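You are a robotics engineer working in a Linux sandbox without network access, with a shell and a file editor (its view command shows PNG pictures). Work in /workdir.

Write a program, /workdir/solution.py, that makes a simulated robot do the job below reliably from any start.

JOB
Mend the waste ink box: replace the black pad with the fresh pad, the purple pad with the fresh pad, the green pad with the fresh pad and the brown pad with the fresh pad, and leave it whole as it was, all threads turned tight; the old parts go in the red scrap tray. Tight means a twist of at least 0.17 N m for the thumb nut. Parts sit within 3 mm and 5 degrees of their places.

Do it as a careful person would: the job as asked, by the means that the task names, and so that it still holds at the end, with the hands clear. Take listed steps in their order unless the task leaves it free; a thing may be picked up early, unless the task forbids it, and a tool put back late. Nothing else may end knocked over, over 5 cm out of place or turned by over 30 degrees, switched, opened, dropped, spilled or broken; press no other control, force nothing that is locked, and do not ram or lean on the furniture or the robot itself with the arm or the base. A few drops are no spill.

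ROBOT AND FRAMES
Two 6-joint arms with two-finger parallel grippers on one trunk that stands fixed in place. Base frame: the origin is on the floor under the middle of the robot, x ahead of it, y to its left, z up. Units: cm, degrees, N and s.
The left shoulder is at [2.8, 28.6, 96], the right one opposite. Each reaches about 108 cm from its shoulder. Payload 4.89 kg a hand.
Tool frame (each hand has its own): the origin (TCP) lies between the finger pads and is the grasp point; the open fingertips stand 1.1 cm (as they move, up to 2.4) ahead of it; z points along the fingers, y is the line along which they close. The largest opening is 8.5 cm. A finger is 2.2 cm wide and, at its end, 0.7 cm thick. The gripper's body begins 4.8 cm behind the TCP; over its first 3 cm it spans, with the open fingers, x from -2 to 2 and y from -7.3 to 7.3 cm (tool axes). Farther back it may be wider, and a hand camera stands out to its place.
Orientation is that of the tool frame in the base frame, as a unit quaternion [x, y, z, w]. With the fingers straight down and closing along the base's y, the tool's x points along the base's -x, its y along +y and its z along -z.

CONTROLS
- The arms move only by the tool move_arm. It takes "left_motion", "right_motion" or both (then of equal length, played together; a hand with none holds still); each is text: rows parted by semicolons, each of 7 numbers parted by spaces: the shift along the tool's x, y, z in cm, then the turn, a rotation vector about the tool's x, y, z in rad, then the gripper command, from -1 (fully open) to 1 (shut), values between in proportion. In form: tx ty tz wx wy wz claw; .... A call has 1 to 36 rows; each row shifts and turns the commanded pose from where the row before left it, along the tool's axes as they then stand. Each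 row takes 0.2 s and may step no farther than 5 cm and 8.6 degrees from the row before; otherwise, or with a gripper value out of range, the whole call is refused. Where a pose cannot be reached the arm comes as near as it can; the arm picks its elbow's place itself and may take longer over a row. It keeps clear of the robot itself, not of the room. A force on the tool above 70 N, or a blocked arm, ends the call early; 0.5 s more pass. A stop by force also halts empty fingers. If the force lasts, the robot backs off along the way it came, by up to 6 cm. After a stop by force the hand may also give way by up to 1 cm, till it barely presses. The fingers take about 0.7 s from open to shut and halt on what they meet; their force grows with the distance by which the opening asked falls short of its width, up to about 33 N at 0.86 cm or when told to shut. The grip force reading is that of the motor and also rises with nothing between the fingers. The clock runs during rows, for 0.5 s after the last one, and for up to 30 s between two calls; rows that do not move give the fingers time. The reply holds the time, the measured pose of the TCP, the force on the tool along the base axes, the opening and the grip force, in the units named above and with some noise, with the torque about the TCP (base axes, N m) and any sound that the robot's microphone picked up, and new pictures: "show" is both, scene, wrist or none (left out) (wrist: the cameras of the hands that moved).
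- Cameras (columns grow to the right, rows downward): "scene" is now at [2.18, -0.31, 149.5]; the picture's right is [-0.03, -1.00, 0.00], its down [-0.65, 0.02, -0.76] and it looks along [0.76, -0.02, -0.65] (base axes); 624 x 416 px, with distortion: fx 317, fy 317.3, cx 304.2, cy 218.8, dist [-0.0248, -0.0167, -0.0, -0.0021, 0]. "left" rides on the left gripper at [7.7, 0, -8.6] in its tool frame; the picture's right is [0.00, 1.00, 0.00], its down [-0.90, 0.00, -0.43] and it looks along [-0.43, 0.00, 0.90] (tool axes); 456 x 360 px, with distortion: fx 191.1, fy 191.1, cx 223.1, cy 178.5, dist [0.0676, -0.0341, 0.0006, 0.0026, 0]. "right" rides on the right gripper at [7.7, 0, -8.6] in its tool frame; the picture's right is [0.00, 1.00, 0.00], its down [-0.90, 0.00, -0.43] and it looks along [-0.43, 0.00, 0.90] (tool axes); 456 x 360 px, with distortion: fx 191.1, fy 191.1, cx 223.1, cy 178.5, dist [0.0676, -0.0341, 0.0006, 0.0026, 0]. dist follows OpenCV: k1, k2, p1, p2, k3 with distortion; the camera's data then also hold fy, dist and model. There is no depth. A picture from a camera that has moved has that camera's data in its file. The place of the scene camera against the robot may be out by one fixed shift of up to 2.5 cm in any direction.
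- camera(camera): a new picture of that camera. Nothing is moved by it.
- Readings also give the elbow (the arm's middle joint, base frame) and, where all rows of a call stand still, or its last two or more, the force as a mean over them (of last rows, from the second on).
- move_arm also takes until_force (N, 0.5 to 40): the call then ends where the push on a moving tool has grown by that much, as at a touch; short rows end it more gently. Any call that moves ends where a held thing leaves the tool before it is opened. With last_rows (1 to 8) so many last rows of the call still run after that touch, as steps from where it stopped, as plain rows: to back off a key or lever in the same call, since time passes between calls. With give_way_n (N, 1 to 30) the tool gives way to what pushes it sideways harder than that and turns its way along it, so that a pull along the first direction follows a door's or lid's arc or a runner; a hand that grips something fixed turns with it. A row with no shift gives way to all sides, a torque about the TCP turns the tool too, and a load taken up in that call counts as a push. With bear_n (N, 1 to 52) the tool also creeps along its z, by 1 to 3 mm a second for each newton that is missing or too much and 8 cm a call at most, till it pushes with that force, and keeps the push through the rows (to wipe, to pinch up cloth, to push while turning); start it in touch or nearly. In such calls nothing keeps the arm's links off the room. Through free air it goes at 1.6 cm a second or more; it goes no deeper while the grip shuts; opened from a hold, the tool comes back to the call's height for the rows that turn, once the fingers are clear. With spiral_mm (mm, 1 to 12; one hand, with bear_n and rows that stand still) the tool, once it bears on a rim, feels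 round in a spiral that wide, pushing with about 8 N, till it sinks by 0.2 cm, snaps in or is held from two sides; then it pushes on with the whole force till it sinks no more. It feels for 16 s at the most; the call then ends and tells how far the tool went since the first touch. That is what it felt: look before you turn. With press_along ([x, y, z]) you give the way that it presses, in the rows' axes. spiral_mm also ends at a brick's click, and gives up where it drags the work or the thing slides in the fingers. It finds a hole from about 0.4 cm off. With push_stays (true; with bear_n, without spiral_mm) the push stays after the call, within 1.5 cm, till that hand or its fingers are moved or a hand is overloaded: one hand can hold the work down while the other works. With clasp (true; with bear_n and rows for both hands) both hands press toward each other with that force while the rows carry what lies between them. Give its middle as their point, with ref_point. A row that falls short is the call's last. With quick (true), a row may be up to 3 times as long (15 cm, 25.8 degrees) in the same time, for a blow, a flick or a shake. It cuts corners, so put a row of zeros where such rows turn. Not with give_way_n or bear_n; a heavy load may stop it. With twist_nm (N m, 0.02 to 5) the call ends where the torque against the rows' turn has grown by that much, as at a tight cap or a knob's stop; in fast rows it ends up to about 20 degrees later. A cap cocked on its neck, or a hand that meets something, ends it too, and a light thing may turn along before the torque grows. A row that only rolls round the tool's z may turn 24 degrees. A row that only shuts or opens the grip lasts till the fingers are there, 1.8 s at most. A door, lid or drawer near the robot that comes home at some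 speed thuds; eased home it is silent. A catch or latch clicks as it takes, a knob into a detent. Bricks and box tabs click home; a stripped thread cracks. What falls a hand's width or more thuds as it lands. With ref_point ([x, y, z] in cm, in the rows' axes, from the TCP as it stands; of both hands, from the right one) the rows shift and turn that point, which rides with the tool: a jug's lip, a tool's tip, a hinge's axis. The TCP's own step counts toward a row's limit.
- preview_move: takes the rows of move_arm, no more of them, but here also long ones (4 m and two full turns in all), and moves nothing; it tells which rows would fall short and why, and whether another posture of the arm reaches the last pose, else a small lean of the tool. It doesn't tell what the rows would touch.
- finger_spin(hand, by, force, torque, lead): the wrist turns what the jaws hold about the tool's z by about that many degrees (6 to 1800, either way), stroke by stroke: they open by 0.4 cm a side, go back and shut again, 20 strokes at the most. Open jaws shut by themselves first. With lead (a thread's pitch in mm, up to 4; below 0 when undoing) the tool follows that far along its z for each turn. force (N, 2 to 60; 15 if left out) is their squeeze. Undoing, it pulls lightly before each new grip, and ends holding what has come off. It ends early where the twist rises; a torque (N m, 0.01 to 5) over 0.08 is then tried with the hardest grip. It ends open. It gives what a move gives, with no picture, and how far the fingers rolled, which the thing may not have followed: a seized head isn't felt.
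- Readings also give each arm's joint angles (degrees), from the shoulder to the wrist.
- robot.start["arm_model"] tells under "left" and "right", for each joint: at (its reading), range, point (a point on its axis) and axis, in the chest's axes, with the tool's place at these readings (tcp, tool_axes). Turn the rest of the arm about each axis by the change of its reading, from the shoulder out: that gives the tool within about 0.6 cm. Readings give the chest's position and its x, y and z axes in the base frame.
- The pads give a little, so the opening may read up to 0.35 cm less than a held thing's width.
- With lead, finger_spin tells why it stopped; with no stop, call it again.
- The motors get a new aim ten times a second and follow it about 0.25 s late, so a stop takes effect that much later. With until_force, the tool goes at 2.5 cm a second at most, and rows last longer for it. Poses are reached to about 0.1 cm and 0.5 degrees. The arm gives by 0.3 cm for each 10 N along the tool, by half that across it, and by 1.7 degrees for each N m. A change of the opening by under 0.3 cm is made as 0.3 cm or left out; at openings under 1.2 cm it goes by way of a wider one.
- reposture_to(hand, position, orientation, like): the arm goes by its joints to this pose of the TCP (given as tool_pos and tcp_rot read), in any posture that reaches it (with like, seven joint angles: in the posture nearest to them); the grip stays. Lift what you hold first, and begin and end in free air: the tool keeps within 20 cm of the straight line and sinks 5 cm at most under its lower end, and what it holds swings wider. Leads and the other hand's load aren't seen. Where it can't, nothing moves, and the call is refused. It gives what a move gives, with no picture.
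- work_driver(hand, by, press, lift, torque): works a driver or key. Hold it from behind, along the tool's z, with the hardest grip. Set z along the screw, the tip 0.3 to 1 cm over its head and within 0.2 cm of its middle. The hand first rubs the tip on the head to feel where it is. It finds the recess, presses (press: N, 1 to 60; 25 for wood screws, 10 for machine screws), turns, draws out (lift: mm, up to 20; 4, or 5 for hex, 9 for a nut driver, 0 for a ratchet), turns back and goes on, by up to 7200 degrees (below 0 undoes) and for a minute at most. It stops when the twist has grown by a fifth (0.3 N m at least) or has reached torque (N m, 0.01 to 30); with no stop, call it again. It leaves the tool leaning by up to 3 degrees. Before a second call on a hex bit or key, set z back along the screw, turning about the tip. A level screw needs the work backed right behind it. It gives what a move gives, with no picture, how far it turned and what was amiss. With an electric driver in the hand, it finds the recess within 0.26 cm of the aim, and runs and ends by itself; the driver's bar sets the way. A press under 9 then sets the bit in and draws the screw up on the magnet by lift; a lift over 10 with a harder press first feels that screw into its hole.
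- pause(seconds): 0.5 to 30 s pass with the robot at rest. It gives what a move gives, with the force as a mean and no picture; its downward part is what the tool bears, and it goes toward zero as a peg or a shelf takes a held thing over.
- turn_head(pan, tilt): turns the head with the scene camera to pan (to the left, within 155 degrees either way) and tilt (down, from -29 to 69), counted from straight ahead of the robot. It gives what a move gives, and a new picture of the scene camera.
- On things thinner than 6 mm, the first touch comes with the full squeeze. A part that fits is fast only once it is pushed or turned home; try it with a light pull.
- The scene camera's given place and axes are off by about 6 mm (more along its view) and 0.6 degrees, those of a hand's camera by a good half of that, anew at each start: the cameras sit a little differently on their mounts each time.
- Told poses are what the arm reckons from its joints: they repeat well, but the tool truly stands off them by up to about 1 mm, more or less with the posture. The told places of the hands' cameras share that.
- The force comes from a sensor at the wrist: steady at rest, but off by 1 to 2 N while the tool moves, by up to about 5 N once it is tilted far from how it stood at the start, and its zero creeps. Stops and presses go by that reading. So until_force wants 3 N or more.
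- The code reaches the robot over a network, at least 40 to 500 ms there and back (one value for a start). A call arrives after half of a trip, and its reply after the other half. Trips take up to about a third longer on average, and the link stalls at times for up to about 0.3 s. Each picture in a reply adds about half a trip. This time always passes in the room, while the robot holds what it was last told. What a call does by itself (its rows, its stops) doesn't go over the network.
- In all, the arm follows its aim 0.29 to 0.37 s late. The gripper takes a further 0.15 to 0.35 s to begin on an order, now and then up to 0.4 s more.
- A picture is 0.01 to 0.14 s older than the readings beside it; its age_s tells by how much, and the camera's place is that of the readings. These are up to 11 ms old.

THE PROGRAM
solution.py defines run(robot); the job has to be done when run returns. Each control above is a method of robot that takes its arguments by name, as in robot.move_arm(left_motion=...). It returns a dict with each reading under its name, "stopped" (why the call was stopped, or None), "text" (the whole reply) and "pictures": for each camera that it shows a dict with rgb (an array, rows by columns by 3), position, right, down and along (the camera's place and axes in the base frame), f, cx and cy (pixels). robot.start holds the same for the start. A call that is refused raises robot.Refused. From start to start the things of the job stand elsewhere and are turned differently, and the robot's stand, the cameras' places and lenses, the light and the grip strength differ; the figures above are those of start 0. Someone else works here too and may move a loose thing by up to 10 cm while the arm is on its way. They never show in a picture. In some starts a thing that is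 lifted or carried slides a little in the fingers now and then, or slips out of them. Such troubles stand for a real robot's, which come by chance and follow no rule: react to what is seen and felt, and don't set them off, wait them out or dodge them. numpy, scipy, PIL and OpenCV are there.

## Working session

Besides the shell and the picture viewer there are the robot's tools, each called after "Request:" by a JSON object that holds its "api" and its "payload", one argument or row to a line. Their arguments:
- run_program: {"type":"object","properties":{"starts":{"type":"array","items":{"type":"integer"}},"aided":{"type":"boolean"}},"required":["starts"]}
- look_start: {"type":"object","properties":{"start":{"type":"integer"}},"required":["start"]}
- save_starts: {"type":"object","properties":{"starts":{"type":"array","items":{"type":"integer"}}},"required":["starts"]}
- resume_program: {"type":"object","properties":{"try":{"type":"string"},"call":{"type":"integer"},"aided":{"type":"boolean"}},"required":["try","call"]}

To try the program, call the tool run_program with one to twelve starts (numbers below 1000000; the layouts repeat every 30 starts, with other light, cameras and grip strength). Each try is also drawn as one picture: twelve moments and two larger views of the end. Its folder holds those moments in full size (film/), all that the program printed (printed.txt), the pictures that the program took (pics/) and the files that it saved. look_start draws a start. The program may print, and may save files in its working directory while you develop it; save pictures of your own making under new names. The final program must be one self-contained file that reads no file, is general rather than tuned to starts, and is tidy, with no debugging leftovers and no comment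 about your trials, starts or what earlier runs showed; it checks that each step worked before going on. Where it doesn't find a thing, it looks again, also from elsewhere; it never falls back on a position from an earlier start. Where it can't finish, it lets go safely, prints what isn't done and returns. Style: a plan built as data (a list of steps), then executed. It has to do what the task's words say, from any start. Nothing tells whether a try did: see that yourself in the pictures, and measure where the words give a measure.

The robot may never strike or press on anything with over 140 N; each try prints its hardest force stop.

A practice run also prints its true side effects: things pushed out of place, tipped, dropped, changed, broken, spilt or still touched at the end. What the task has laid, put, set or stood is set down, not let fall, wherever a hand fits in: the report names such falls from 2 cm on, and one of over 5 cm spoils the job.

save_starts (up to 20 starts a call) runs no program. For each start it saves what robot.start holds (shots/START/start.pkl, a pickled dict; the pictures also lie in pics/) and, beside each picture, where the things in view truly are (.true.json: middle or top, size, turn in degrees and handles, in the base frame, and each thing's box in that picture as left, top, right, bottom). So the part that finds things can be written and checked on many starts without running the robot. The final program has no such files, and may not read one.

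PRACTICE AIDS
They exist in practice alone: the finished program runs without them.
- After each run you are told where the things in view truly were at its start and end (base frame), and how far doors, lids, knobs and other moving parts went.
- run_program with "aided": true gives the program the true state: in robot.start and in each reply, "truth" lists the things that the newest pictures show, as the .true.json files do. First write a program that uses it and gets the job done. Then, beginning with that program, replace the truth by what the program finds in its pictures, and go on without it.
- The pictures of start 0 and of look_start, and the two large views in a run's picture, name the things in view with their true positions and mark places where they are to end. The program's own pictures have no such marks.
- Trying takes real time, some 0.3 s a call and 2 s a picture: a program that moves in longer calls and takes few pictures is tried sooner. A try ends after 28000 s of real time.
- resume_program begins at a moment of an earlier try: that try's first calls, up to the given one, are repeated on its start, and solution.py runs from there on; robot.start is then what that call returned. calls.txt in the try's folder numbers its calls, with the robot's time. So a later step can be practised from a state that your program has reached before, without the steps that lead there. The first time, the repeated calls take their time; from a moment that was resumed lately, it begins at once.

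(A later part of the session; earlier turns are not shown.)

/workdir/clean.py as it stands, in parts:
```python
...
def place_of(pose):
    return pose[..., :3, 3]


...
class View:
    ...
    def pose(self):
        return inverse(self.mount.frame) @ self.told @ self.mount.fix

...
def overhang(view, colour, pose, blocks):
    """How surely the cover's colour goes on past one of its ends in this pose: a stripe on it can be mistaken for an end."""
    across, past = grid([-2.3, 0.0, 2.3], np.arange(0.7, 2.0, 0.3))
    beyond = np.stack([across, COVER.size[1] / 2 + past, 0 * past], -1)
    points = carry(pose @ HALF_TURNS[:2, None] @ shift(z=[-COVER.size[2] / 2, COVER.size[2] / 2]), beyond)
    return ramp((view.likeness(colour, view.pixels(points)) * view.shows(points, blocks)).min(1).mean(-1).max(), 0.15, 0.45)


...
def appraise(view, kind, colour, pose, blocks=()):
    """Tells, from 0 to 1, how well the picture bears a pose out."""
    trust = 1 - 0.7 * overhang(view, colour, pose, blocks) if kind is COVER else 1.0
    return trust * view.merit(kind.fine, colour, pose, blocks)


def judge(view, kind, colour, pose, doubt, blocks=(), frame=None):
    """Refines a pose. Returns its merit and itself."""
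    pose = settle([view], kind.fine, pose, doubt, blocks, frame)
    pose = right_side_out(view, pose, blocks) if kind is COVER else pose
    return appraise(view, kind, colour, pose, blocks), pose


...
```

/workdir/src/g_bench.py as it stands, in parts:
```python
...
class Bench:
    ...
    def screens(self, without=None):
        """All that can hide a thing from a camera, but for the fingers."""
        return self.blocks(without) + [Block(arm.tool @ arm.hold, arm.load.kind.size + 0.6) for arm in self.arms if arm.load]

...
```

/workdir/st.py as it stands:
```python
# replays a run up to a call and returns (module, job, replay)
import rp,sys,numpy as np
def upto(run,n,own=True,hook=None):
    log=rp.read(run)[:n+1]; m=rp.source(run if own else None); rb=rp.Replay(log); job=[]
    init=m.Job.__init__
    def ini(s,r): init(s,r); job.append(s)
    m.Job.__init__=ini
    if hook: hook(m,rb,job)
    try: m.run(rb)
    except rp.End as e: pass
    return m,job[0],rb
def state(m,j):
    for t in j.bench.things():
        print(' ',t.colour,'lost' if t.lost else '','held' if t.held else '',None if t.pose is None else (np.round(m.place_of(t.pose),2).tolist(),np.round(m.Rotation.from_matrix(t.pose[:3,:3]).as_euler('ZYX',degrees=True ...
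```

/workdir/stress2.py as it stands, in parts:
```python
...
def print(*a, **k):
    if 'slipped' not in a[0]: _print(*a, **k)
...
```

View /workdir/tmp/a.png

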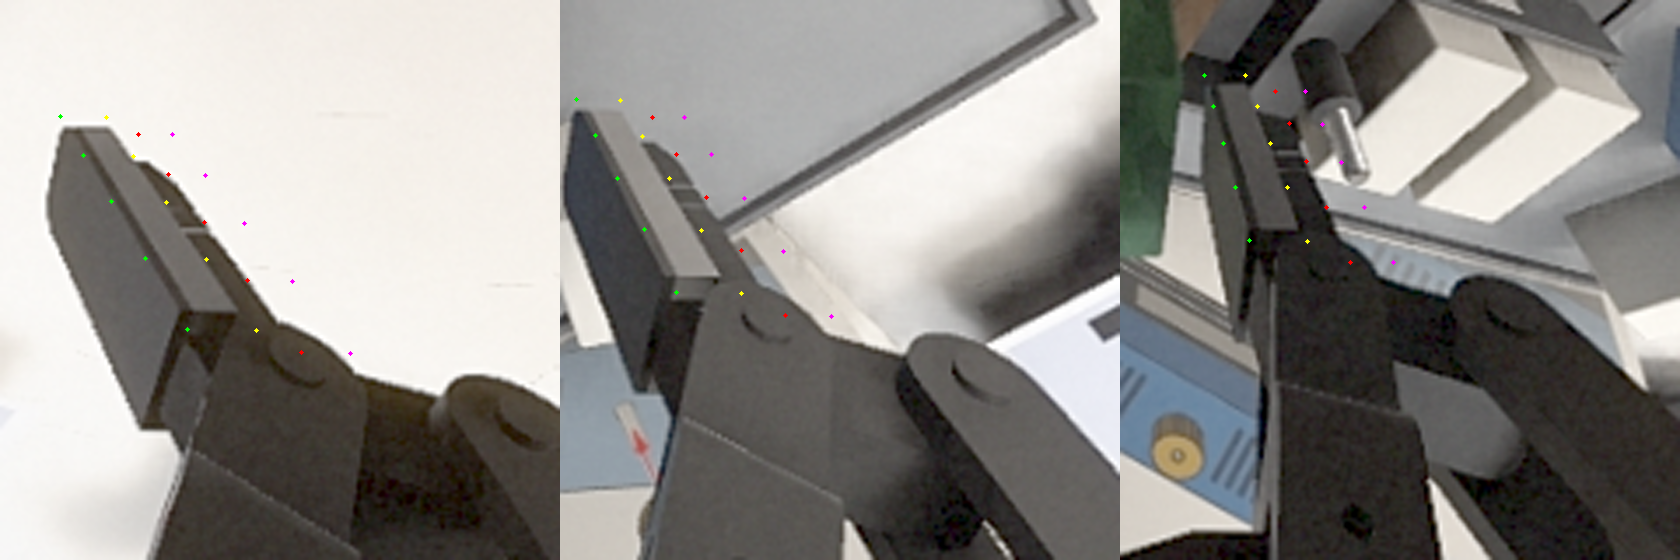

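```bash
cd /workdir && export OMP_NUM_THREADS=1 OPENBLAS_NUM_THREADS=1 && cat > ev16.py <<'E'
import sys,rp,numpy as np
from st import *
def hook(m,rb,job):
    fs,ls,rc=m.free_sighting,m.likeliest_spot,m.recheck
    def f(b,vs,t,s):
        r=fs(b,vs,t,s); print(rb.n,'free',t.colour,'spot',np.round(s,1),'merit %.2f'%r[0],np.round(m.place_of(r[1]),1),'up',np.round(r[1][2,:3],2),[round(float(m.appraise(v,t.kind,t.colour,r[1],b.screens(t))),2) for v in vs]); return r
    def l(b,vs,t):
        r=ls(b,vs,t)
        if r is None: print(rb.n,'no spot',t.colour)
        return r
    def c(b,v,t,exactly):
        if t.colour=='blue' and rb.n>lo:
            me,p=m.judge(v,t.kind,t.colour,t.pose,m.IN_PLACE,b.screens(t)); print(rb.n,'recheck %.2f overhang %.2f'%(me,m.overhang(v,'blue',p,b.screens(t))),np.round(m.place_of(t.pose),1),np.round(t.pose[2,:3],2))
        return rc(b,v,t,exactly)
    m.free_sighting,m.likeliest_spot,m.recheck=f,l,c
run,lo,hi=sys.argv[1].split(':'); lo=int(lo)
upto(run,int(hi),hook=hook)
E
timeout 500 python3 ev16.py 023_start74:117:215
```

```text
138 free blue spot [-5.5  8.5  3.7] merit 0.62 [-5.6  8.5  2.9] up [1.   0.   0.01] [0.53, 0.72, 0.62]
140 recheck 0.25 overhang 1.00 [-5.6  8.5  2.9] [-1.   -0.    0.01]
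160 free blue spot [-5.8  8.6  3.8] merit 0.65 [-5.6  8.5  2.9] up [1.   0.   0.01] [0.61, 0.7, 0.63]
162 recheck 0.25 overhang 1.00 [-5.6  8.5  2.9] [-1.   -0.    0.01]
182 free blue spot [-5.6  8.2  3.7] merit 0.67 [-5.6  8.5  2.9] up [1.   0.   0.01] [0.65, 0.71, 0.65]
184 recheck 0.25 overhang 1.00 [-5.6  8.5  2.9] [-1.   -0.    0.01]
204 free blue spot [-5.5  8.5  3.7] merit 0.44 [-5.4  8.5  2.9] up [-1.    0.   -0.08] [0.51, 0.61, 0.2]
```

```bash
cd /workdir; wc -l src/*.py baseline_022.py; cat build.py; cat src/a_geom.py src/b_shapes.py
```

```text
   113 src/a_geom.py
   121 src/b_shapes.py
   224 src/c_vision.py
   253 src/d_things.py
    37 src/e_calib.py
   113 src/f_arm.py
   259 src/g_bench.py
   165 src/g_watch.py
   435 src/h_job.py
    35 src/i_plan.py
  1665 baseline_022.py
  3420 total
import glob,sys
src=''.join(open(f).read() for f in sorted(glob.glob('/workdir/src/[a-i]_*.py')))
open('/workdir/clean.py','w').write(src)
extra=''.join('\n\n'+open(f).read() for f in sys.argv[1:])
open('/workdir/solution.py','w').write(src+extra)
"""Mends the waste ink box: nut and cover off, four pads exchanged, cover and nut on again."""

import itertools
from collections import namedtuple
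from dataclasses import dataclass
from functools import lru_cache

import cv2
import numpy as np
from scipy.optimize import least_squares
from scipy.spatial.transform import Rotation

# ------------------------------------------------------------------ geometry
# Poses are 4 x 4 matrices (or stacks of them); lengths in cm, angles in degrees.

UP = np.array([0.0, 0.0, 1.0])
FINGERS_DOWN = np.diag([-1.0, 1.0, -1.0, 1.0])


def shift(x=0.0, y=0.0, z=0.0):
    x, y, z = np.broadcast_arrays(x, y, z)
    pose = np.tile(np.eye(4), x.shape + (1, 1))
    pose[..., :3, 3] = np.stack([x, y, z], -1)
    return pose


def turn(axis, degrees):
    """A turn about axis 0, 1 or 2."""
    angle = np.radians(np.asarray(degrees, float))
    pose = np.tile(np.eye(4), angle.shape + (1, 1))
    i, j = (axis + 1) % 3, (axis + 2) % 3
    pose[..., i, i] = pose[..., j, j] = np.cos(angle)
    pose[..., j, i] = np.sin(angle)
    pose[..., i, j] = -np.sin(angle)
    return pose


def nudge(six):
    """The pose given by a shift and a rotation vector in radians."""
    pose = shift(*six[:3])
    pose[:3, :3] = cv2.Rodrigues(np.array(six[3:], float))[0]
    return pose


def inverse(pose):
    back = np.array(pose, float)
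    back[..., :3, :3] = np.swapaxes(pose[..., :3, :3], -1, -2)
    back[..., :3, 3] = -np.einsum("...ij,...j->...i", back[..., :3, :3], pose[..., :3, 3])
    return back


def carry(pose, points):
    """Points (n x 3) of the pose's frame, in the frame that the pose is given in."""
    return points @ np.swapaxes(pose[..., :3, :3], -1, -2) + pose[..., None, :3, 3]


def place_of(pose):
    return pose[..., :3, 3]


def raised(pose, height):
    return shift(z=height) @ pose


def gap(a, b):
    return np.linalg.norm(place_of(a) - place_of(b), axis=-1)


def angle_between(a, b):
    trace = np.einsum("...ij,...ij->...", a[..., :3, :3], b[..., :3, :3])
    return np.degrees(np.arccos(np.clip((trace - 1) / 2, -1, 1)))


def tool_pose(point, yaw=0.0, tilt=0.0):
    """Fingers down at a point, turned by yaw, then leant away from the camera's side by tilt."""
    return shift(*np.moveaxis(np.asarray(point, float), -1, 0)) @ turn(2, yaw) @ turn(1, -np.asarray(tilt)) @ FINGERS_DOWN


def yaw_of(tool):
    """The tool's turn about the vertical, whatever its lean."""
    m = tool @ FINGERS_DOWN
    return np.degrees(np.arctan2(m[..., 1, 0] - m[..., 0, 1], m[..., 0, 0] + m[..., 1, 1]))


def blend(start, end, shares):
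    """Tool poses on the way from start to end; the yaw never wraps round behind the wrist."""
    shares = np.asarray(shares, float)[:, None]
    yaws = np.array([yaw_of(start), yaw_of(end)])
    leans = Rotation.from_matrix((np.stack([start, end]) @ FINGERS_DOWN @ turn(2, -yaws))[:, :3, :3]).as_rotvec()
    poses = shift(*(place_of(start) * (1 - shares) + place_of(end) * shares).T)
    poses[:, :3, :3] = Rotation.from_rotvec(leans[0] * (1 - shares) + leans[1] * shares).as_matrix()
    return poses @ turn(2, yaws[0] + (yaws[1] - yaws[0]) * shares[:, 0]) @ FINGERS_DOWN


def line(start, end, stride, degrees=8.0):
    """Evenly spaced tool poses after start, up to end."""
    swing = max(abs(yaw_of(end) - yaw_of(start)), angle_between(start, end))
    count = max(1, int(np.ceil(max(gap(start, end) / stride, swing / degrees))))
    while True:
        poses = blend(start, end, np.arange(count + 1) / count)
        if angle_between(poses[:-1], poses[1:]).max() <= degrees + 0.01:
            return poses[1:]
        count += 1


def ramp(value, low, high):
    return np.clip((value - low) / (high - low), 0.0, 1.0)


def grid(*axes):
    """All combinations of the values, one flat array for each axis."""
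    return [a.ravel() for a in np.meshgrid(*axes, indexing="ij")]

# -------------------------------------------------------------------- shapes

class Block:
    """A solid block that is in the way of sight, and of hands, which keep a margin from it."""

    def __init__(self, pose, size, margin=0.15):
        self.back, self.half, self.margin = inverse(pose), np.asarray(size, float) / 2, margin
        extent = np.abs(pose[:3, :3]) @ self.half
        self.low, self.high = place_of(pose) - extent, place_of(pose) + extent

    def distance(self, points):
        over = np.abs(points @ self.back[:3, :3].T + self.back[:3, 3]) - self.half
        return np.linalg.norm(np.maximum(over, 0), axis=-1) + np.minimum(over.max(-1), 0)

    def hides(self, eye, points):
        """Whether the block lies between the eye and each point."""
        start = self.back[:3, :3] @ eye + self.back[:3, 3]
        way = (points - eye) @ self.back[:3, :3].T + 1e-9
        near, far = (-self.half - start) / way, (self.half - start) / way
        enter, leave = np.minimum(near, far).max(-1), np.maximum(near, far).min(-1)
        return (enter < leave) & (enter > 0) & (enter < 1 - 0.15 / np.linalg.norm(way, axis=-1))


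def room(points, blocks, enough=3.0):
    """For each set of points (sets x points x 3), the least room beyond the blocks' margins."""
    least = np.full(len(points), enough)
    low, high = points.min(0) - enough, points.max(0) + enough
    for block in blocks:
        near = ((low < block.high) & (high > block.low)).all(1)
        if near.any():
            least = np.minimum(least, block.distance(points[:, near]).min(1) - block.margin)
    return least


def skin(low, high, spacing):
    """Points on the surface of a block given by two opposite corners."""
    axes = [np.linspace(a, b, max(2, int(np.ceil(abs(b - a) / spacing)) + 1)) for a, b in zip(low, high)]
    points = np.stack(grid(*axes), -1)
    return points[(np.isclose(points, low) | np.isclose(points, high)).any(1)]


class Shape:
    """What a thing looks like: points on its edges, with the faces that meet there, and on its faces."""

    def __init__(self, size, edges, faces):
        self.size = np.array(size, float)
        self.points, self.along, self.side_a, self.side_b = (np.array(part, float) for part in zip(*edges))
        self.spots, self.normals = (np.array(part, float) for part in zip(*faces))

    def edges(self):
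        return self.points, self.along, self.side_a, self.side_b


def ring(radius, height, count, rim):
    """Edge points of a circle on an end face: its rim, or a hole in it."""
    face = UP * np.sign(height)
    for angle in np.arange(count) * 2 * np.pi / count:
        out = np.array([np.cos(angle), np.sin(angle), 0.0])
        yield out * radius + UP * height, np.cross(UP, out), face, out if rim else face


def cuboid(size, spacing, corner=0.3, hole=None):
    half, axes, edges, faces = np.array(size) / 2, np.eye(3), [], []
    for i, j, k in ((0, 1, 2), (1, 2, 0), (2, 0, 1)):
        reach = half[i] - min(corner, half[i] / 3)
        for a, b, t in itertools.product((-1, 1), (-1, 1), np.linspace(-reach, reach, max(2, round(size[i] / spacing)))):
            edges.append((axes[i] * t + (a * axes[j] + b * axes[k]) * half, axes[i], a * axes[j], b * axes[k]))
        for a, u, v in itertools.product((-1, 1), (-0.7, -0.25, 0.25, 0.7), (-0.7, 0.0, 0.7)):
            faces.append(((a * axes[k] + u * axes[i] + v * axes[j]) * half, a * axes[k]))
    if hole:
        edges += ring(hole, half[2], 8, rim=False)
    return Shape(size, edges, faces)


WHEEL_MIDDLE, BOSS_RADIUS, HOLE_RADIUS = 0.2, 0.75, 0.28


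def thumb_nut(size, spacing):
    """A wheel with a boss under it, and a hole through both."""
    radius, half, count = size[0] / 2, size[2] / 2, round(13 / spacing ** 0.5)
    wheel = (2 * WHEEL_MIDDLE - half, half)
    edges = [edge for z in wheel for edge in ring(radius, z, count, True)]
    edges += [edge for z in (-half, half) for edge in ring(HOLE_RADIUS, z, count // 3, False)]
    edges += ring(BOSS_RADIUS, -half, count // 2, False)
    faces = [(point, face) for z in wheel for point, _, face, _ in ring(0.65 * radius, z, 8, False)]
    faces += [(point, out) for point, _, _, out in ring(radius, WHEEL_MIDDLE, 12, True)]
    return Shape(size, edges, faces)


# ----------------------------------------------------------------- the hand
# Sizes in the tool's frame.

WIDEST = 8.5
FINGER_HALF = 1.1


def fingertip(opening):
    """How far the fingertips stand ahead of the TCP: they swing on links of 5.68 cm."""
    return np.sqrt(5.68 ** 2 - (opening / 2 - 0.55) ** 2) - 3.21


def hand_parts(opening):
    """Opposite corners of the blocks that make up the fingers and the palm."""
    tip, inner = fingertip(opening), opening / 2
    parts = [((-0.9, -4.0, -7.8), (0.9, 4.0, -4.8))]
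    for side in (-1, 1):
        parts += [((-FINGER_HALF, side * inner, tip - 3.8), (FINGER_HALF, side * (inner + 0.75), tip)),
                  ((-1.3, side * inner, tip - 5.5), (1.3, side * (inner + 1.9), tip - 3.5)),
                  ((-1.8, side * inner, -7.8), (1.8, side * (inner / 3 + 5.9), tip - 5.5))]
    return parts


@lru_cache(maxsize=None)
def hand_skin(*openings):
    """Points on the fingers at these openings, and on the palm, the wrist and the camera."""
    points = [skin(low, high, 0.8 if high[0] == FINGER_HALF else 2.2) for opening in openings for low, high in hand_parts(opening)]
    points.append(skin((6.2, -1.6, -10.8), (9.8, 1.6, -7.6), 1.8))
    points += [[point for point, *_ in ring(4.8, z, 10, False)] for z in (-8.0, -11.0, -15.0, -20.0)]
    return np.unique(np.vstack(points), axis=0)
```

```bash
cd /workdir; cat src/c_vision.py
```

```text
# -------------------------------------------------------------------- vision

def sample(image, pixels):
    """The image's values at pixels of any shape, interpolated."""
    flat = np.ascontiguousarray(pixels, np.float32).reshape(-1, 2)
    count = len(flat)
    rows = np.resize(flat, (count // 4096 + 1, min(count + 1, 4096), 2))
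    values = cv2.remap(image, rows, None, cv2.INTER_LINEAR, borderMode=cv2.BORDER_REPLICATE)
    return values.reshape((-1,) + image.shape[2:])[:count].reshape(pixels.shape[:-1] + image.shape[2:])


class Mount:
    """What carries a camera: where the box stands by its readings, and how the camera sits off its told place."""

    def __init__(self):
        self.frame, self.fix = np.eye(4), np.eye(4)


class View:
    """A picture, with its camera's place and the fingers that hide part of it."""

    def __init__(self, picture, mount, tool=None, opening=WIDEST):
        self.told = shift(*picture["position"])
        self.told[:3, :3] = np.stack([picture["right"], picture["down"], picture["along"]], 1)
        self.mount = mount
        self.focal = np.array([picture["f"], picture.get("fy", picture["f"])])
        self.centre = np.array([picture["cx"], picture["cy"]])
        self.lens = np.array(picture.get("dist", np.zeros(5)), float)
        self.rgb = cv2.GaussianBlur(np.asarray(picture["rgb"], np.float32), (0, 0), 0.7)
        self.extent = np.array(self.rgb.shape[1::-1])
        self.grey, self.tints = np.full(3, np.median(self.rgb)), {}
        dx, dy = (cv2.Sobel(self.rgb, cv2.CV_32F, a, b, scale=1 / 8) for a, b in ((1, 0), (0, 1)))
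        self.slope_x, self.slope_y = dx, dy
        xx, xy, yy = (dx * dx).mean(2), (dx * dy).mean(2), (dy * dy).mean(2)
        self.grain = max(0.5, float(np.sqrt(np.percentile(xx + yy, 40))))
        self.lines = np.dstack([xx - yy, 2 * xy]) / (xx + yy + (1.0 + 1.5 * self.grain) ** 2)[..., None]
        self.clear = np.ones(self.rgb.shape[:2], np.float32)
        self.clear[:3] = self.clear[-3:] = self.clear[:, :3] = self.clear[:, -3:] = 0
        if tool is not None:
            for low, high in hand_parts(opening):
                outline = self.project(carry(inverse(self.pose) @ tool, skin(low, high, 1.0)))
                outline = outline[outline[:, 0] > -999]
                if len(outline) > 2:
                    cv2.fillConvexPoly(self.clear, cv2.convexHull(outline.round().astype(np.int32)), 0)
            self.clear = cv2.erode(self.clear, np.ones((5, 5)))

    @property
    def pose(self):
        return inverse(self.mount.frame) @ self.told @ self.mount.fix

    def project(self, points):
        """Pixels of points in the camera's frame; far outside for what the lens doesn't take in."""
        k1, k2, p1, p2, k3 = self.lens
        depth = np.maximum(points[..., 2], 1e-3)
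        x, y = points[..., 0] / depth, points[..., 1] / depth
        r2 = np.minimum(x * x + y * y, 99.0)
        gain = 1 + r2 * (k1 + r2 * (k2 + r2 * k3))
        bent = np.stack([x * gain + 2 * p1 * x * y + p2 * (r2 + 2 * x * x),
                         y * gain + 2 * p2 * x * y + p1 * (r2 + 2 * y * y)], -1)
        taken = r2 < 1.25 * ((self.extent / 2 / self.focal) ** 2).sum()
        return np.where(taken[..., None], bent * self.focal + self.centre, -1000.0)

    def pixels(self, points):
        back = inverse(self.pose)
        return self.project(points @ back[:3, :3].T + back[:3, 3])

    def shows(self, points, blocks=()):
        """Whether points lie in the picture, with neither fingers nor blocks before them."""
        seen = sample(self.clear, self.pixels(points)) > 0.9
        for block in blocks:
            seen &= ~block.hides(place_of(self.pose), points)
        return seen

    def balance(self, points):
        """Takes the colour at these points, on the grey board, as the measure for all others."""
        colours = sample(self.rgb, self.pixels(points))[self.shows(points)]
        dull = colours[np.ptp(colours, axis=1) < 0.3 * colours.max(1) + 4]
        if len(dull) > 10:
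            self.grey = np.median(dull, 0) + 1

    def tint(self, colour):
        """Two maps from 0 to 1: how well each pixel shows the named colour, and whether it lies next to it."""
        if colour not in self.tints:
            shade = max(1.0, 0.42 * np.percentile(self.rgb, 95) / self.grey.mean())     # a board in shadow is no measure for black
            grey = self.grey * (shade if colour == "black" else 1.0)
            shown = COLOURS[colour](*np.moveaxis(np.log((self.rgb + 6) / (grey + 6)), -1, 0)).astype(np.float32)
            self.tints[colour] = shown, ramp(cv2.dilate(cv2.blur(shown, (2, 2)), np.ones((5, 5))), 0.05, 0.4)
        return self.tints[colour]

    def likeness(self, colour, pixels):
        return sample(self.tint(colour)[0], pixels)

    def adjoins(self, colour, pixels):
        return 0.3 + 0.7 * sample(self.tint(colour)[1], pixels)

    def facing_edges(self, shape, poses, blocks):
        """Edge points of the shape at these poses, their directions, and whether they are turned to the camera and in view."""
        turned = np.swapaxes(poses[..., :3, :3], -1, -2)
        points = carry(poses, shape.points)
        sight = carry(inverse(poses), place_of(self.pose)[None]) - shape.points
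        facing = np.maximum((sight * shape.side_a).sum(-1), (sight * shape.side_b).sum(-1)) > 0
        return points, shape.along @ turned, facing, facing & self.shows(points, blocks)

    def across(self, points, along):
        """Pixels of edge points, and the unit vectors across the edges in the picture."""
        pixels = self.pixels(points)
        run = self.pixels(points + 0.05 * along) - pixels
        return pixels, np.stack([-run[..., 1], run[..., 0]], -1) / (np.linalg.norm(run, axis=-1, keepdims=True) + 1e-9)

    def lined(self, pixels, normal):
        """From -1 to 1: whether the picture's lines at these pixels run square to the normals."""
        lines = sample(self.lines, pixels)
        return lines[..., 0] * (normal[..., 0] ** 2 - normal[..., 1] ** 2) + lines[..., 1] * 2 * normal.prod(-1)

    def outline_match(self, shape, colour, poses, blocks=()):
        """For each pose, how well the picture's lines run along the shape's edges."""
        points, along, facing, seen = self.facing_edges(shape, poses, blocks)
        pixels, normal = self.across(points, along)
        agree = self.lined(pixels, normal) * self.adjoins(colour, pixels)
        return (agree * seen).sum(-1) / (0.6 * seen.sum(-1) + 0.4 * facing.sum(-1) + 1e-9)

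    def colour_match(self, shape, colour, poses, blocks=()):
        """For each pose, how well the faces in view show the colour; those on top count most."""
        points = carry(poses, shape.spots)
        normals = shape.normals @ np.swapaxes(poses[..., :3, :3], -1, -2)
        sight = place_of(self.pose) - points
        weight = np.maximum((sight * normals).sum(-1) / np.linalg.norm(sight, axis=-1), 0)
        weight = weight * self.shows(points, blocks) * (0.3 + np.maximum(normals[..., 2], 0))
        return (weight * self.likeness(colour, self.pixels(points))).sum(-1) / (weight.sum(-1) + 1e-3)

    def nearest_edges(self, pixels, normal, reach):
        """How far along the normals the picture's edges lie, and how surely (0 where there is none)."""
        steps = np.arange(-reach - 1.0, reach + 1.01, 0.25)
        run = np.stack([normal[:, 1], -normal[:, 0]], -1)
        at = (pixels[:, None, None] + steps[:, None, None] * normal[:, None, None]
              + np.array([-1.3, 0.0, 1.3])[:, None] * run[:, None, None])
        slope = (sample(self.slope_x, at) * normal[:, 0, None, None, None]
                 + sample(self.slope_y, at) * normal[:, 1, None, None, None]).mean(2)
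        strength = cv2.GaussianBlur(np.sqrt((slope ** 2).mean(-1)), (9, 1), 1.6)
        before, here, after = strength[:, :-2], strength[:, 1:-1], strength[:, 2:]
        sure = here ** 2 / (here ** 2 + (0.8 + 1.2 * self.grain) ** 2)
        merit = (sure * here ** 0.3 * np.exp(-(steps[1:-1] / reach) ** 2)
                 * (here >= before) * (here > after) * (np.abs(steps[1:-1]) <= reach))
        pick = np.arange(len(pixels)), merit.argmax(1)
        bend = np.minimum(before[pick] - 2 * here[pick] + after[pick], -1e-6)
        offset = steps[1:-1][pick[1]] + 0.25 * np.clip(0.5 * (before[pick] - after[pick]) / bend, -0.5, 0.5)
        return offset, sure[pick] * (merit[pick] > 0)

    def merit(self, shape, colour, pose, blocks=()):
        """How well the picture bears a pose out, from 0 to 1: edges in all directions, above all on top, and the colour by them."""
        points, along, facing, seen = self.facing_edges(shape, pose, blocks)
        if seen.sum() < 8:
            return 0.0
        weights = 0.3 + 0.7 * np.maximum(shape.side_a @ pose[2, :3], shape.side_b @ pose[2, :3]).clip(0)
        pixels, normal = self.across(points[seen], along[seen])
        offset, sure = self.nearest_edges(pixels, normal, 1.5)
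        met = sure * np.exp(-(offset / 1.1) ** 2) * self.adjoins(colour, pixels)
        weighted = normal.T * weights[seen]
        worst = np.linalg.eigvals(np.linalg.solve(weighted @ normal + np.eye(2), (weighted * met) @ normal)).real.min()
        hue, share = self.colour_match(shape, colour, pose, blocks), weights[seen].sum() / weights[facing].sum()
        return ((np.average(met, weights=weights[seen]) + worst) / 2
                * (0.4 + 0.6 * ramp(hue, 0.1, 0.7)) * (0.5 + 0.5 * ramp(share, 0.15, 0.6)))


# Each takes the logarithms of red, green and blue against those of the board.
COLOURS = {
    "white": lambda r, g, b: ramp(g, -0.15, 0.4) * ramp(r - g, 0.35, 0.2) * ramp(g - b, 0.55, 0.35) * ramp(b - r, 0.25, 0.1),
    "blue": lambda r, g, b: ramp(b - r, 0.2, 0.5),
    "yellow": lambda r, g, b: ramp(g - b, 0.33, 0.6) * ramp(r - g, -0.25, -0.05),
    "red": lambda r, g, b: ramp(r - g - np.abs(g - b), 0.15, 0.45),
    "black": lambda r, g, b: ramp(g, -0.15, -0.45) * ramp(np.abs(r - g) + np.abs(b - g), 0.4, 0.2),
    "purple": lambda r, g, b: ramp(np.minimum(r, b) - g, 0.1, 0.3),
    "green": lambda r, g, b: ramp(g - np.maximum(r, b), 0.08, 0.25),
    "brown": lambda r, g, b: ramp(r - g, 0.15, 0.3) * ramp(g - b, 0.1, 0.25) * ramp(r - g, 0.85, 0.6),
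}


def fit_edges(scene, doubt, reaches, first=None):
    """Finds the numbers that lay shapes best on the edges in pictures.

    scene(numbers) lists (view, shape, pose, blocks); doubt is each number's likely distance from 0.
    Returns the numbers and the share of the edges in view that were met."""
    numbers = np.zeros(len(doubt)) if first is None else first
    met = 0.0
    for reach in reaches:
        aims = []
        for view, shape, pose, blocks in scene(numbers):
            points, along, _, seen = view.facing_edges(shape, pose, blocks)
            pixels, normal = view.across(points[seen], along[seen])
            offset, sure = view.nearest_edges(pixels, normal, reach) if seen.any() else (np.zeros(0), np.zeros(0))
            aims.append((shape.points[seen], pixels + offset[:, None] * normal, normal, sure))

        def misses(trial):
            return np.concatenate([((view.pixels(carry(pose, points)) - edge) * normal).sum(-1)
                                   for (view, _, pose, _), (points, edge, normal, _) in zip(scene(trial), aims)])

        sure = np.concatenate([aim[3] for aim in aims])
        if len(sure) < 8:
            return numbers, 0.0
        miss = misses(numbers)
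        slopes = np.stack([(misses(numbers + step) - miss) / step.sum() for step in np.diag(doubt) * 0.01], 1)
        change = np.zeros(len(doubt))
        for width in (reach, reach / 2, reach / 3, reach / 4):
            weight = sure / (1 + ((miss + slopes @ change) / width) ** 2) / 0.8 ** 2
            change = -np.linalg.solve(slopes.T @ (weight[:, None] * slopes) + np.diag(1 / np.square(doubt)),
                                      slopes.T @ (weight * miss) + numbers / np.square(doubt))
        numbers = numbers + change
        met = float((sure * np.exp(-((miss + slopes @ change) / 0.9) ** 2)).mean())
    return numbers, met


def settle(views, shape, pose, doubt, blocks=(), frame=None):
    """Refines a pose from pictures. doubt is in cm and degrees along the frame's axes, about the thing's middle."""
    pivot = np.eye(4) if frame is None else frame.copy()
    pivot[:3, 3] = place_of(pose)
    rest = inverse(pivot) @ pose
    doubt = np.array(doubt) * np.repeat([1.0, np.pi / 180], 3)
    free = np.eye(6)[:, doubt > 0]

    def scene(numbers):
        return [(view, shape, pivot @ nudge(free @ numbers) @ rest, blocks) for view in views]

    return scene(fit_edges(scene, doubt[doubt > 0], (4.0, 3.0, 2.0, 1.5))[0])[0][2]
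```

```bash
cd /workdir; cat src/d_things.py
```

```text
# ------------------------------------------------------------------- the kit
# Work is done in the box's frame: its origin lies on the board under the stud, x points away from
# the robot and y along the box.

BENCH_HEIGHT = 74.6                      # a first guess for the board's face; it is measured by touch
BOARD_LOW, BOARD_HIGH = np.array([-15.5, -30.5]), np.array([8.5, 30.5])
RIM_HEIGHT = 2.6
STUD_TOP = 6.1
TRAY_FLOOR = 0.4
BAYS = shift(0, [-5.35, -2.2, 2.2, 5.35], 2.3)
COVER_SEAT = shift(0, 0, 3.65)
NUT_SEAT = shift(0, 0, 5.4)
PITCH = 0.1
THREAD_START = 0.65                      # how far above its seat the nut meets the thread
UPRIGHT, OVERTURNED, ON_FLANK, ON_END = np.eye(4), turn(0, 180), turn(0, 90), turn(1, 90)
HALF_TURNS = np.array([UPRIGHT, turn(2, 180), OVERTURNED, turn(1, 180)])
SIDEWAYS = np.concatenate([turn(0, [90, 270]), turn(1, [90, 270])])
LIES = np.array([UPRIGHT, OVERTURNED, *SIDEWAYS])

BOARD = Block(shift(0, 0, -5), (200, 200, 10), 0.1)
BACKDROP = [Block(shift(9.2, 0, 0) @ turn(1, 15.6) @ shift(10, 0, 0), (20, 200, 200), 0.8),     # the leaning leaflet
            Block(shift(23, -60, 0), (20, 82, 80), 0.5), Block(shift(23, 63, 0), (20, 82, 80), 0.5)]
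FITTINGS = [Block(shift(0, 0, RIM_HEIGHT / 2), (5.8, 14, RIM_HEIGHT)),
            Block(shift(0, 0, 0.45), (8.8, 17.4, 0.9)),
            Block(shift(0, 0, STUD_TOP / 2), (0.5, 0.5, STUD_TOP), 0.1),
            *[Block(shift(x, 0, 0.45), (0.5, 62, 0.9)) for x in (BOARD_LOW[0] - 0.25, BOARD_HIGH[0] + 0.25)],
            *[Block(shift(-3.5, y, 0.45), (25, 0.5, 0.9)) for y in (BOARD_LOW[1] - 0.25, BOARD_HIGH[1] + 0.25)]]


def board_points(spacing):
    return np.stack(grid(*[np.arange(low, high, spacing) for low, high in zip(BOARD_LOW, BOARD_HIGH)], [0.0]), -1)


class Kind:
    """A sort of thing, with its size and looks.

    rests, leans, seats: how it can lie flat, how propped against something, and where in the box.
    twins: the turns that leave it the same.
    grips: how far down its sides the fingers reach, how far off its middle as a share of its length,
        how much wider than it they open, and a price.
    pinch: to what share of its width the fingers are told to shut.
    slack: how far above a seat the hand may be stopped though the thing is in it, having slid in the fingers."""

    def __init__(self, size, shape, spacing, rests=(UPRIGHT,), leans=(), seats=(), twins=(UPRIGHT,), grips=(), pinch=0.9, slack=0.0):
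        self.size, self.rests, self.leans, self.seats, self.twins = np.array(size), rests, leans, seats, np.array(twins)
        self.grips, self.pinch, self.slack = np.array(grips), pinch, slack
        self.fine, self.coarse = shape(size, spacing), shape(size, 2.5 * spacing)
        self.skin, self.corners = (skin(-self.size / 2, self.size / 2, step) for step in (0.85, 99))

    def height(self, pose):
        return np.abs(pose[..., 2, :3]) @ self.size

    def gripped(self, width):
        """About how wide the fingers stand once they hold it."""
        return width * (1 + self.pinch) / 2


FINGER_ROOM = 1.4                        # how much wider than a thing the fingers open as a rule
SLANTS = np.arange(15.0, 76.0, 15.0)
PAD = Kind((5.0, 2.5, 3.8), cuboid, 0.35, (UPRIGHT, ON_FLANK, ON_END), [*turn(0, SLANTS), *turn(1, SLANTS), *turn(0, SLANTS) @ ON_END],
           BAYS, HALF_TURNS, grips=[(2.1, 0, FINGER_ROOM, 0), (1.35, 0, FINGER_ROOM, 0.375)], pinch=0.6, slack=1.4)
COVER = Kind((5.8, 14.0, 2.1), lambda size, spacing: cuboid(size, spacing, 0.5, hole=0.36), 0.5,
             leans=[*turn(0, [8, 16, 24]), *turn(1, [10, 20, 30, 40])], seats=[COVER_SEAT], slack=0.9,
             grips=[(1.7, 0, FINGER_ROOM, 0), *[(bite, off, spare, price + 4 * abs(off)) for off in (0, -0.3, 0.3)
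                                                for bite, spare, price in ((1.0, FINGER_ROOM, 3), (0.55, 0.6, 6))]])
NUT = Kind((2.4, 2.4, 1.4), thumb_nut, 0.3, (UPRIGHT, ON_FLANK), turn(0, SLANTS),
           [*raised(NUT_SEAT, np.array([0.0, THREAD_START, 1.4])), NUT_SEAT @ OVERTURNED],
           turn(2, np.arange(0, 360, 30)), pinch=0.75, slack=0.4,
           grips=[(1.13, 0, FINGER_ROOM, 0), (0.83, 0, FINGER_ROOM, 0.4), *[(bite, side * off, FINGER_ROOM, price) for side in (-1, 1)
                                                                             for bite, off, price in ((0.67, 0.085, 1.0), (0.56, 0.29, 1.6))]])
TRAY = Kind((19.0, 15.0, 2.8), cuboid, 1.0)

STRIPE_PITCH = 0.75
STRIPED = np.stack(grid([-1.2, 0.0, 1.2], np.outer([-1, 1], np.arange(2.6, 6.0, STRIPE_PITCH / 4)).ravel(), [COVER.size[2] / 2]), -1)


def wedged_in(bay):
    """Poses of a pad that has fallen into a bay on end or aslant."""
    along, height, slant = grid(np.arange(-2.1, 2.2, 0.3), np.arange(0.3, 2.5, 0.3), np.arange(10.0, 171.0, 10.0))
    poses = bay @ shift(along, 0, height) @ turn(1, slant)
    x, _, z = np.moveaxis(carry(poses, PAD.skin), -1, 0)
    fit = ((np.abs(x) < 2.8) | (z > RIM_HEIGHT - 0.2)).all(1) & (z.min(1) > 0.2) & (z.min(1) < RIM_HEIGHT)
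    return poses[fit]


# Merits of a sighting: enough to end a search, to leave out unlikely poses, for a new place, and for a known one.
CERTAIN, GOOD, FOUND, STILL_THERE = 0.6, 0.55, 0.47, 0.3


@dataclass(eq=False)
class Thing:
    name: str
    kind: Kind
    colour: str
    pose: np.ndarray = None              # where it was last known to be
    lost: bool = True
    sought: bool = False                 # lost lately or seen in doubt, and not yet looked for everywhere
    merit: float = 0.0                   # of its last sighting
    held: bool = False
    stuck: bool = False                  # known to lie where only a hand can get it out, whatever pictures suggest
    phantoms: tuple = ()                 # poses in which it was seen in doubt and then missed

    def lose(self):
        if 0.0 < self.merit < CERTAIN:
            self.phantoms += (self.pose,)
        self.lost = self.sought = not self.stuck
        self.merit = 0.0

    def find(self, pose, merit=1.0):
        """Takes a sighting over: of two poses that look the same the one nearer to the last known, and the seat if it is in one."""
        if self.pose is not None:
            pose = pose @ HALF_TURNS[angle_between(pose @ HALF_TURNS[:2], self.pose).argmin()]
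        self.sought = (self.lost or self.sought) and merit < CERTAIN
        self.pose, self.lost, self.merit = pose, False, merit
        for seat in filter(self.sits, self.kind.seats):
            self.pose, self.sought = seat @ self.kind.twins[angle_between(pose, seat @ self.kind.twins).argmin()], False

    def in_box(self):
        return not self.lost and not self.held and (np.abs(place_of(self.pose)[:2]) < (2.0, 6.5)).all()

    def sits(self, seat):
        """Whether the thing is in the seat; the walls of a seat leave less play than a picture does."""
        return (not self.lost and not self.held and gap(self.pose, seat) < 0.4
                and angle_between(self.pose, seat @ self.kind.twins).min() < 5.0)

    def underside(self):
        return self.pose[2, 3] - self.kind.height(self.pose) / 2

    def leans(self):
        return np.abs(self.pose[2, :3]).max() < 0.98

    def lie(self):
        """The turn that has the same side up as the thing."""
        return LIES[(LIES[:, 2, :3] @ self.pose[2, :3]).argmax()]

    def blocks(self):
        if self.kind is not TRAY:
            return [Block(self.pose, self.kind.size, 0.1 if self.in_box() else 0.3)]
        length, width, height = TRAY.size
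        return [Block(self.pose @ shift(z=(TRAY_FLOOR - height) / 2), (length, width, TRAY_FLOOR), 0.1),
                *[Block(self.pose @ shift(x=side * (length - 0.9) / 2), (0.9, width, height), 0.3) for side in (-1, 1)],
                *[Block(self.pose @ shift(y=side * (width - 0.9) / 2), (length, 0.9, height), 0.3) for side in (-1, 1)]]


# ------------------------------------------------------------ finding things

def best_apart(poses, scores, count, apart):
    """The best poses, leaving out near copies of better ones."""
    chosen, scores = [], np.array(scores, float)
    while len(chosen) < count and len(scores) and scores.max() > -np.inf:
        best = poses[scores.argmax()]
        chosen.append(best)
        alike = np.abs((poses[:, :3, :3] * best[:3, :3]).sum(1)).min(1) > 0.9
        scores[alike & (gap(poses, best) < apart)] = -np.inf
    return chosen


def overhang(view, colour, pose, blocks):
    """How surely the cover's colour goes on past one of its ends in this pose: a stripe on it can be mistaken for an end."""
    across, past = grid([-2.3, 0.0, 2.3], np.arange(0.7, 2.0, 0.3))
    beyond = np.stack([across, COVER.size[1] / 2 + past, 0 * past], -1)
    points = carry(pose @ HALF_TURNS[:2, None] @ shift(z=[-COVER.size[2] / 2, COVER.size[2] / 2]), beyond)
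    return ramp((view.likeness(colour, view.pixels(points)) * view.shows(points, blocks)).min(1).mean(-1).max(), 0.15, 0.45)


def right_side_out(view, pose, blocks):
    """The cover's pose, turned over if the picture shows stripes on its hollow side, or none on its top."""
    sight = carry(inverse(pose), place_of(view.pose)[None])[0]
    facing = pose if sight[2] > 0 else pose @ OVERTURNED
    points = carry(facing, STRIPED)
    pixels, normal = view.across(points, facing[:3, 0])
    pitch = np.abs(((view.pixels(points + STRIPE_PITCH * facing[:3, 1]) - pixels) * normal).sum(-1))
    seen = view.shows(points, blocks) & (pitch > 4.0)
    if seen.mean() < 0.3 or abs(sight[2]) < 0.4 * np.linalg.norm(sight):
        return pose
    return facing if view.lined(pixels, normal)[seen].mean() > 0.2 else facing @ OVERTURNED


def appraise(view, kind, colour, pose, blocks=()):
    """Tells, from 0 to 1, how well the picture bears a pose out."""
    trust = 1 - 0.7 * overhang(view, colour, pose, blocks) if kind is COVER else 1.0
    return trust * view.merit(kind.fine, colour, pose, blocks)


def judge(view, kind, colour, pose, doubt, blocks=(), frame=None):
    """Refines a pose. Returns its merit and itself."""
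    pose = settle([view], kind.fine, pose, doubt, blocks, frame)
    pose = right_side_out(view, pose, blocks) if kind is COVER else pose
    return appraise(view, kind, colour, pose, blocks), pose


def resting_poses(view, kind, colour, floor, rests, yaws, blocks=()):
    """The poses in which a thing could rest on these floor points, as far as the picture shows its colour there."""
    poses = []
    around = np.array([[1, 0, 0], [-1, 0, 0], [0, 1, 0], [0, -1, 0]]) * kind.size[:2].min() * 0.3
    for rest in rests:
        height = kind.height(rest)
        tops = floor[:, None] + UP * height * 0.9 + around
        shown = (view.likeness(colour, view.pixels(tops)) * view.shows(tops, blocks)).mean(1)
        spots = floor[shown > 0.24] + UP * height / 2
        turns = turn(2, [0.0] if kind is NUT and rest is UPRIGHT else yaws) @ rest
        poses.append((shift(*spots.T)[:, None] @ turns).reshape(-1, 4, 4))
    return np.concatenate(poses)


def sightings(view, kind, colour, poses, doubt, blocks=(), frame=None, handicap=lambda poses: 0.0):
    """Tries the poses on a picture and refines the likeliest. Returns (merit, pose), the best first."""
    if not len(poses):
        return []
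    batches = np.array_split(poses, len(poses) // 4000 + 1)
    rough = np.concatenate([view.outline_match(kind.coarse, colour, batch) - handicap(batch) for batch in batches])
    poses = poses[np.argsort(-rough)[:1500]]
    scores = (view.outline_match(kind.coarse, colour, poses, blocks)
              + 0.4 * view.colour_match(kind.coarse, colour, poses, blocks) - handicap(poses))
    found = [judge(view, kind, colour, pose, doubt, blocks, frame) for pose in best_apart(poses, scores, 6 + len(batches) // 2, 0.8)]
    return sorted(found, key=lambda sighting: -sighting[0])


def tray_match(view, poses, blocks=()):
    """For each pose and each side of the tray: how well red lies just within the rim and not just outside it, and the share in view."""
    sides = turn(2, [0, 90, 180, 270]) @ shift(x=TRAY.size[[0, 1, 0, 1]] / 2, z=TRAY.size[2] / 2)
    along, off = grid(np.linspace(-5.5, 5.5, 8), [0.3, 0.7, 1.4])
    within, outside, below = (carry(poses[..., None, :, :] @ sides, np.stack(np.broadcast_arrays(x, along, z), -1))
                              for x, z in ((-off, -0.2), (off, -0.2), (off, -TRAY.size[2])))
    red = [view.likeness("red", view.pixels(points)) for points in (within, outside, below)]
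    seen = view.shows(within, blocks) & view.shows(outside, blocks) & view.shows(below, blocks)
    return (red[0] * (1 - np.minimum(red[1], red[2])) * seen).sum(-1) / (seen.sum(-1) + 1e-9), seen.mean(-1)


def tray_sighting(view, blocks):
    """The tray's pose, if the picture shows all four of its sides; else None."""
    poses = (shift(*(board_points(1.5) + UP * TRAY.size[2] / 2).T)[:, None] @ turn(2, np.arange(-90, 90, 10))).reshape(-1, 4, 4)
    for step in (0.6, 0.3, 0.12, 0.0):
        match, seen = tray_match(view, poses, blocks if step < 0.6 else ())
        best = (match * ramp(seen, 0.0, 0.3)).sum(-1).argmax()
        x, y, yaw = grid(*[np.arange(-3, 4) * step] * 3)
        pose, poses = poses[best], poses[best] @ shift(x, y) @ turn(2, 5 * yaw)
    return pose if match[best].min() > 0.55 and seen[best].min() > 0.3 else None


def box_guesses(view):
    """Rough frames for the shut box from the head's picture, the likeliest first."""
    frames = shift(*grid(np.arange(40.0, 105.0, 0.4), np.arange(-50.0, 50.0, 0.4), [BENCH_HEIGHT]))
    tops = carry(frames, np.array([[0, -3.5, 4.7], [0, 3.5, 4.7]]))
    frames = frames[(view.shows(tops) * view.likeness("blue", view.pixels(tops))).min(1) > 0.4]
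    frames = (frames[:, None] @ turn(2, np.arange(-30.0, 31.0, 10.0))).reshape(-1, 4, 4)
    if not len(frames):
        return []
    covers = frames @ COVER_SEAT
    scores = (view.outline_match(COVER.coarse, "blue", covers) + view.colour_match(COVER.coarse, "blue", covers)
              + 0.5 * view.colour_match(NUT.coarse, "yellow", frames @ NUT_SEAT))
    return best_apart(frames[scores > 1.15], scores[scores > 1.15], 2, 8.0)
```

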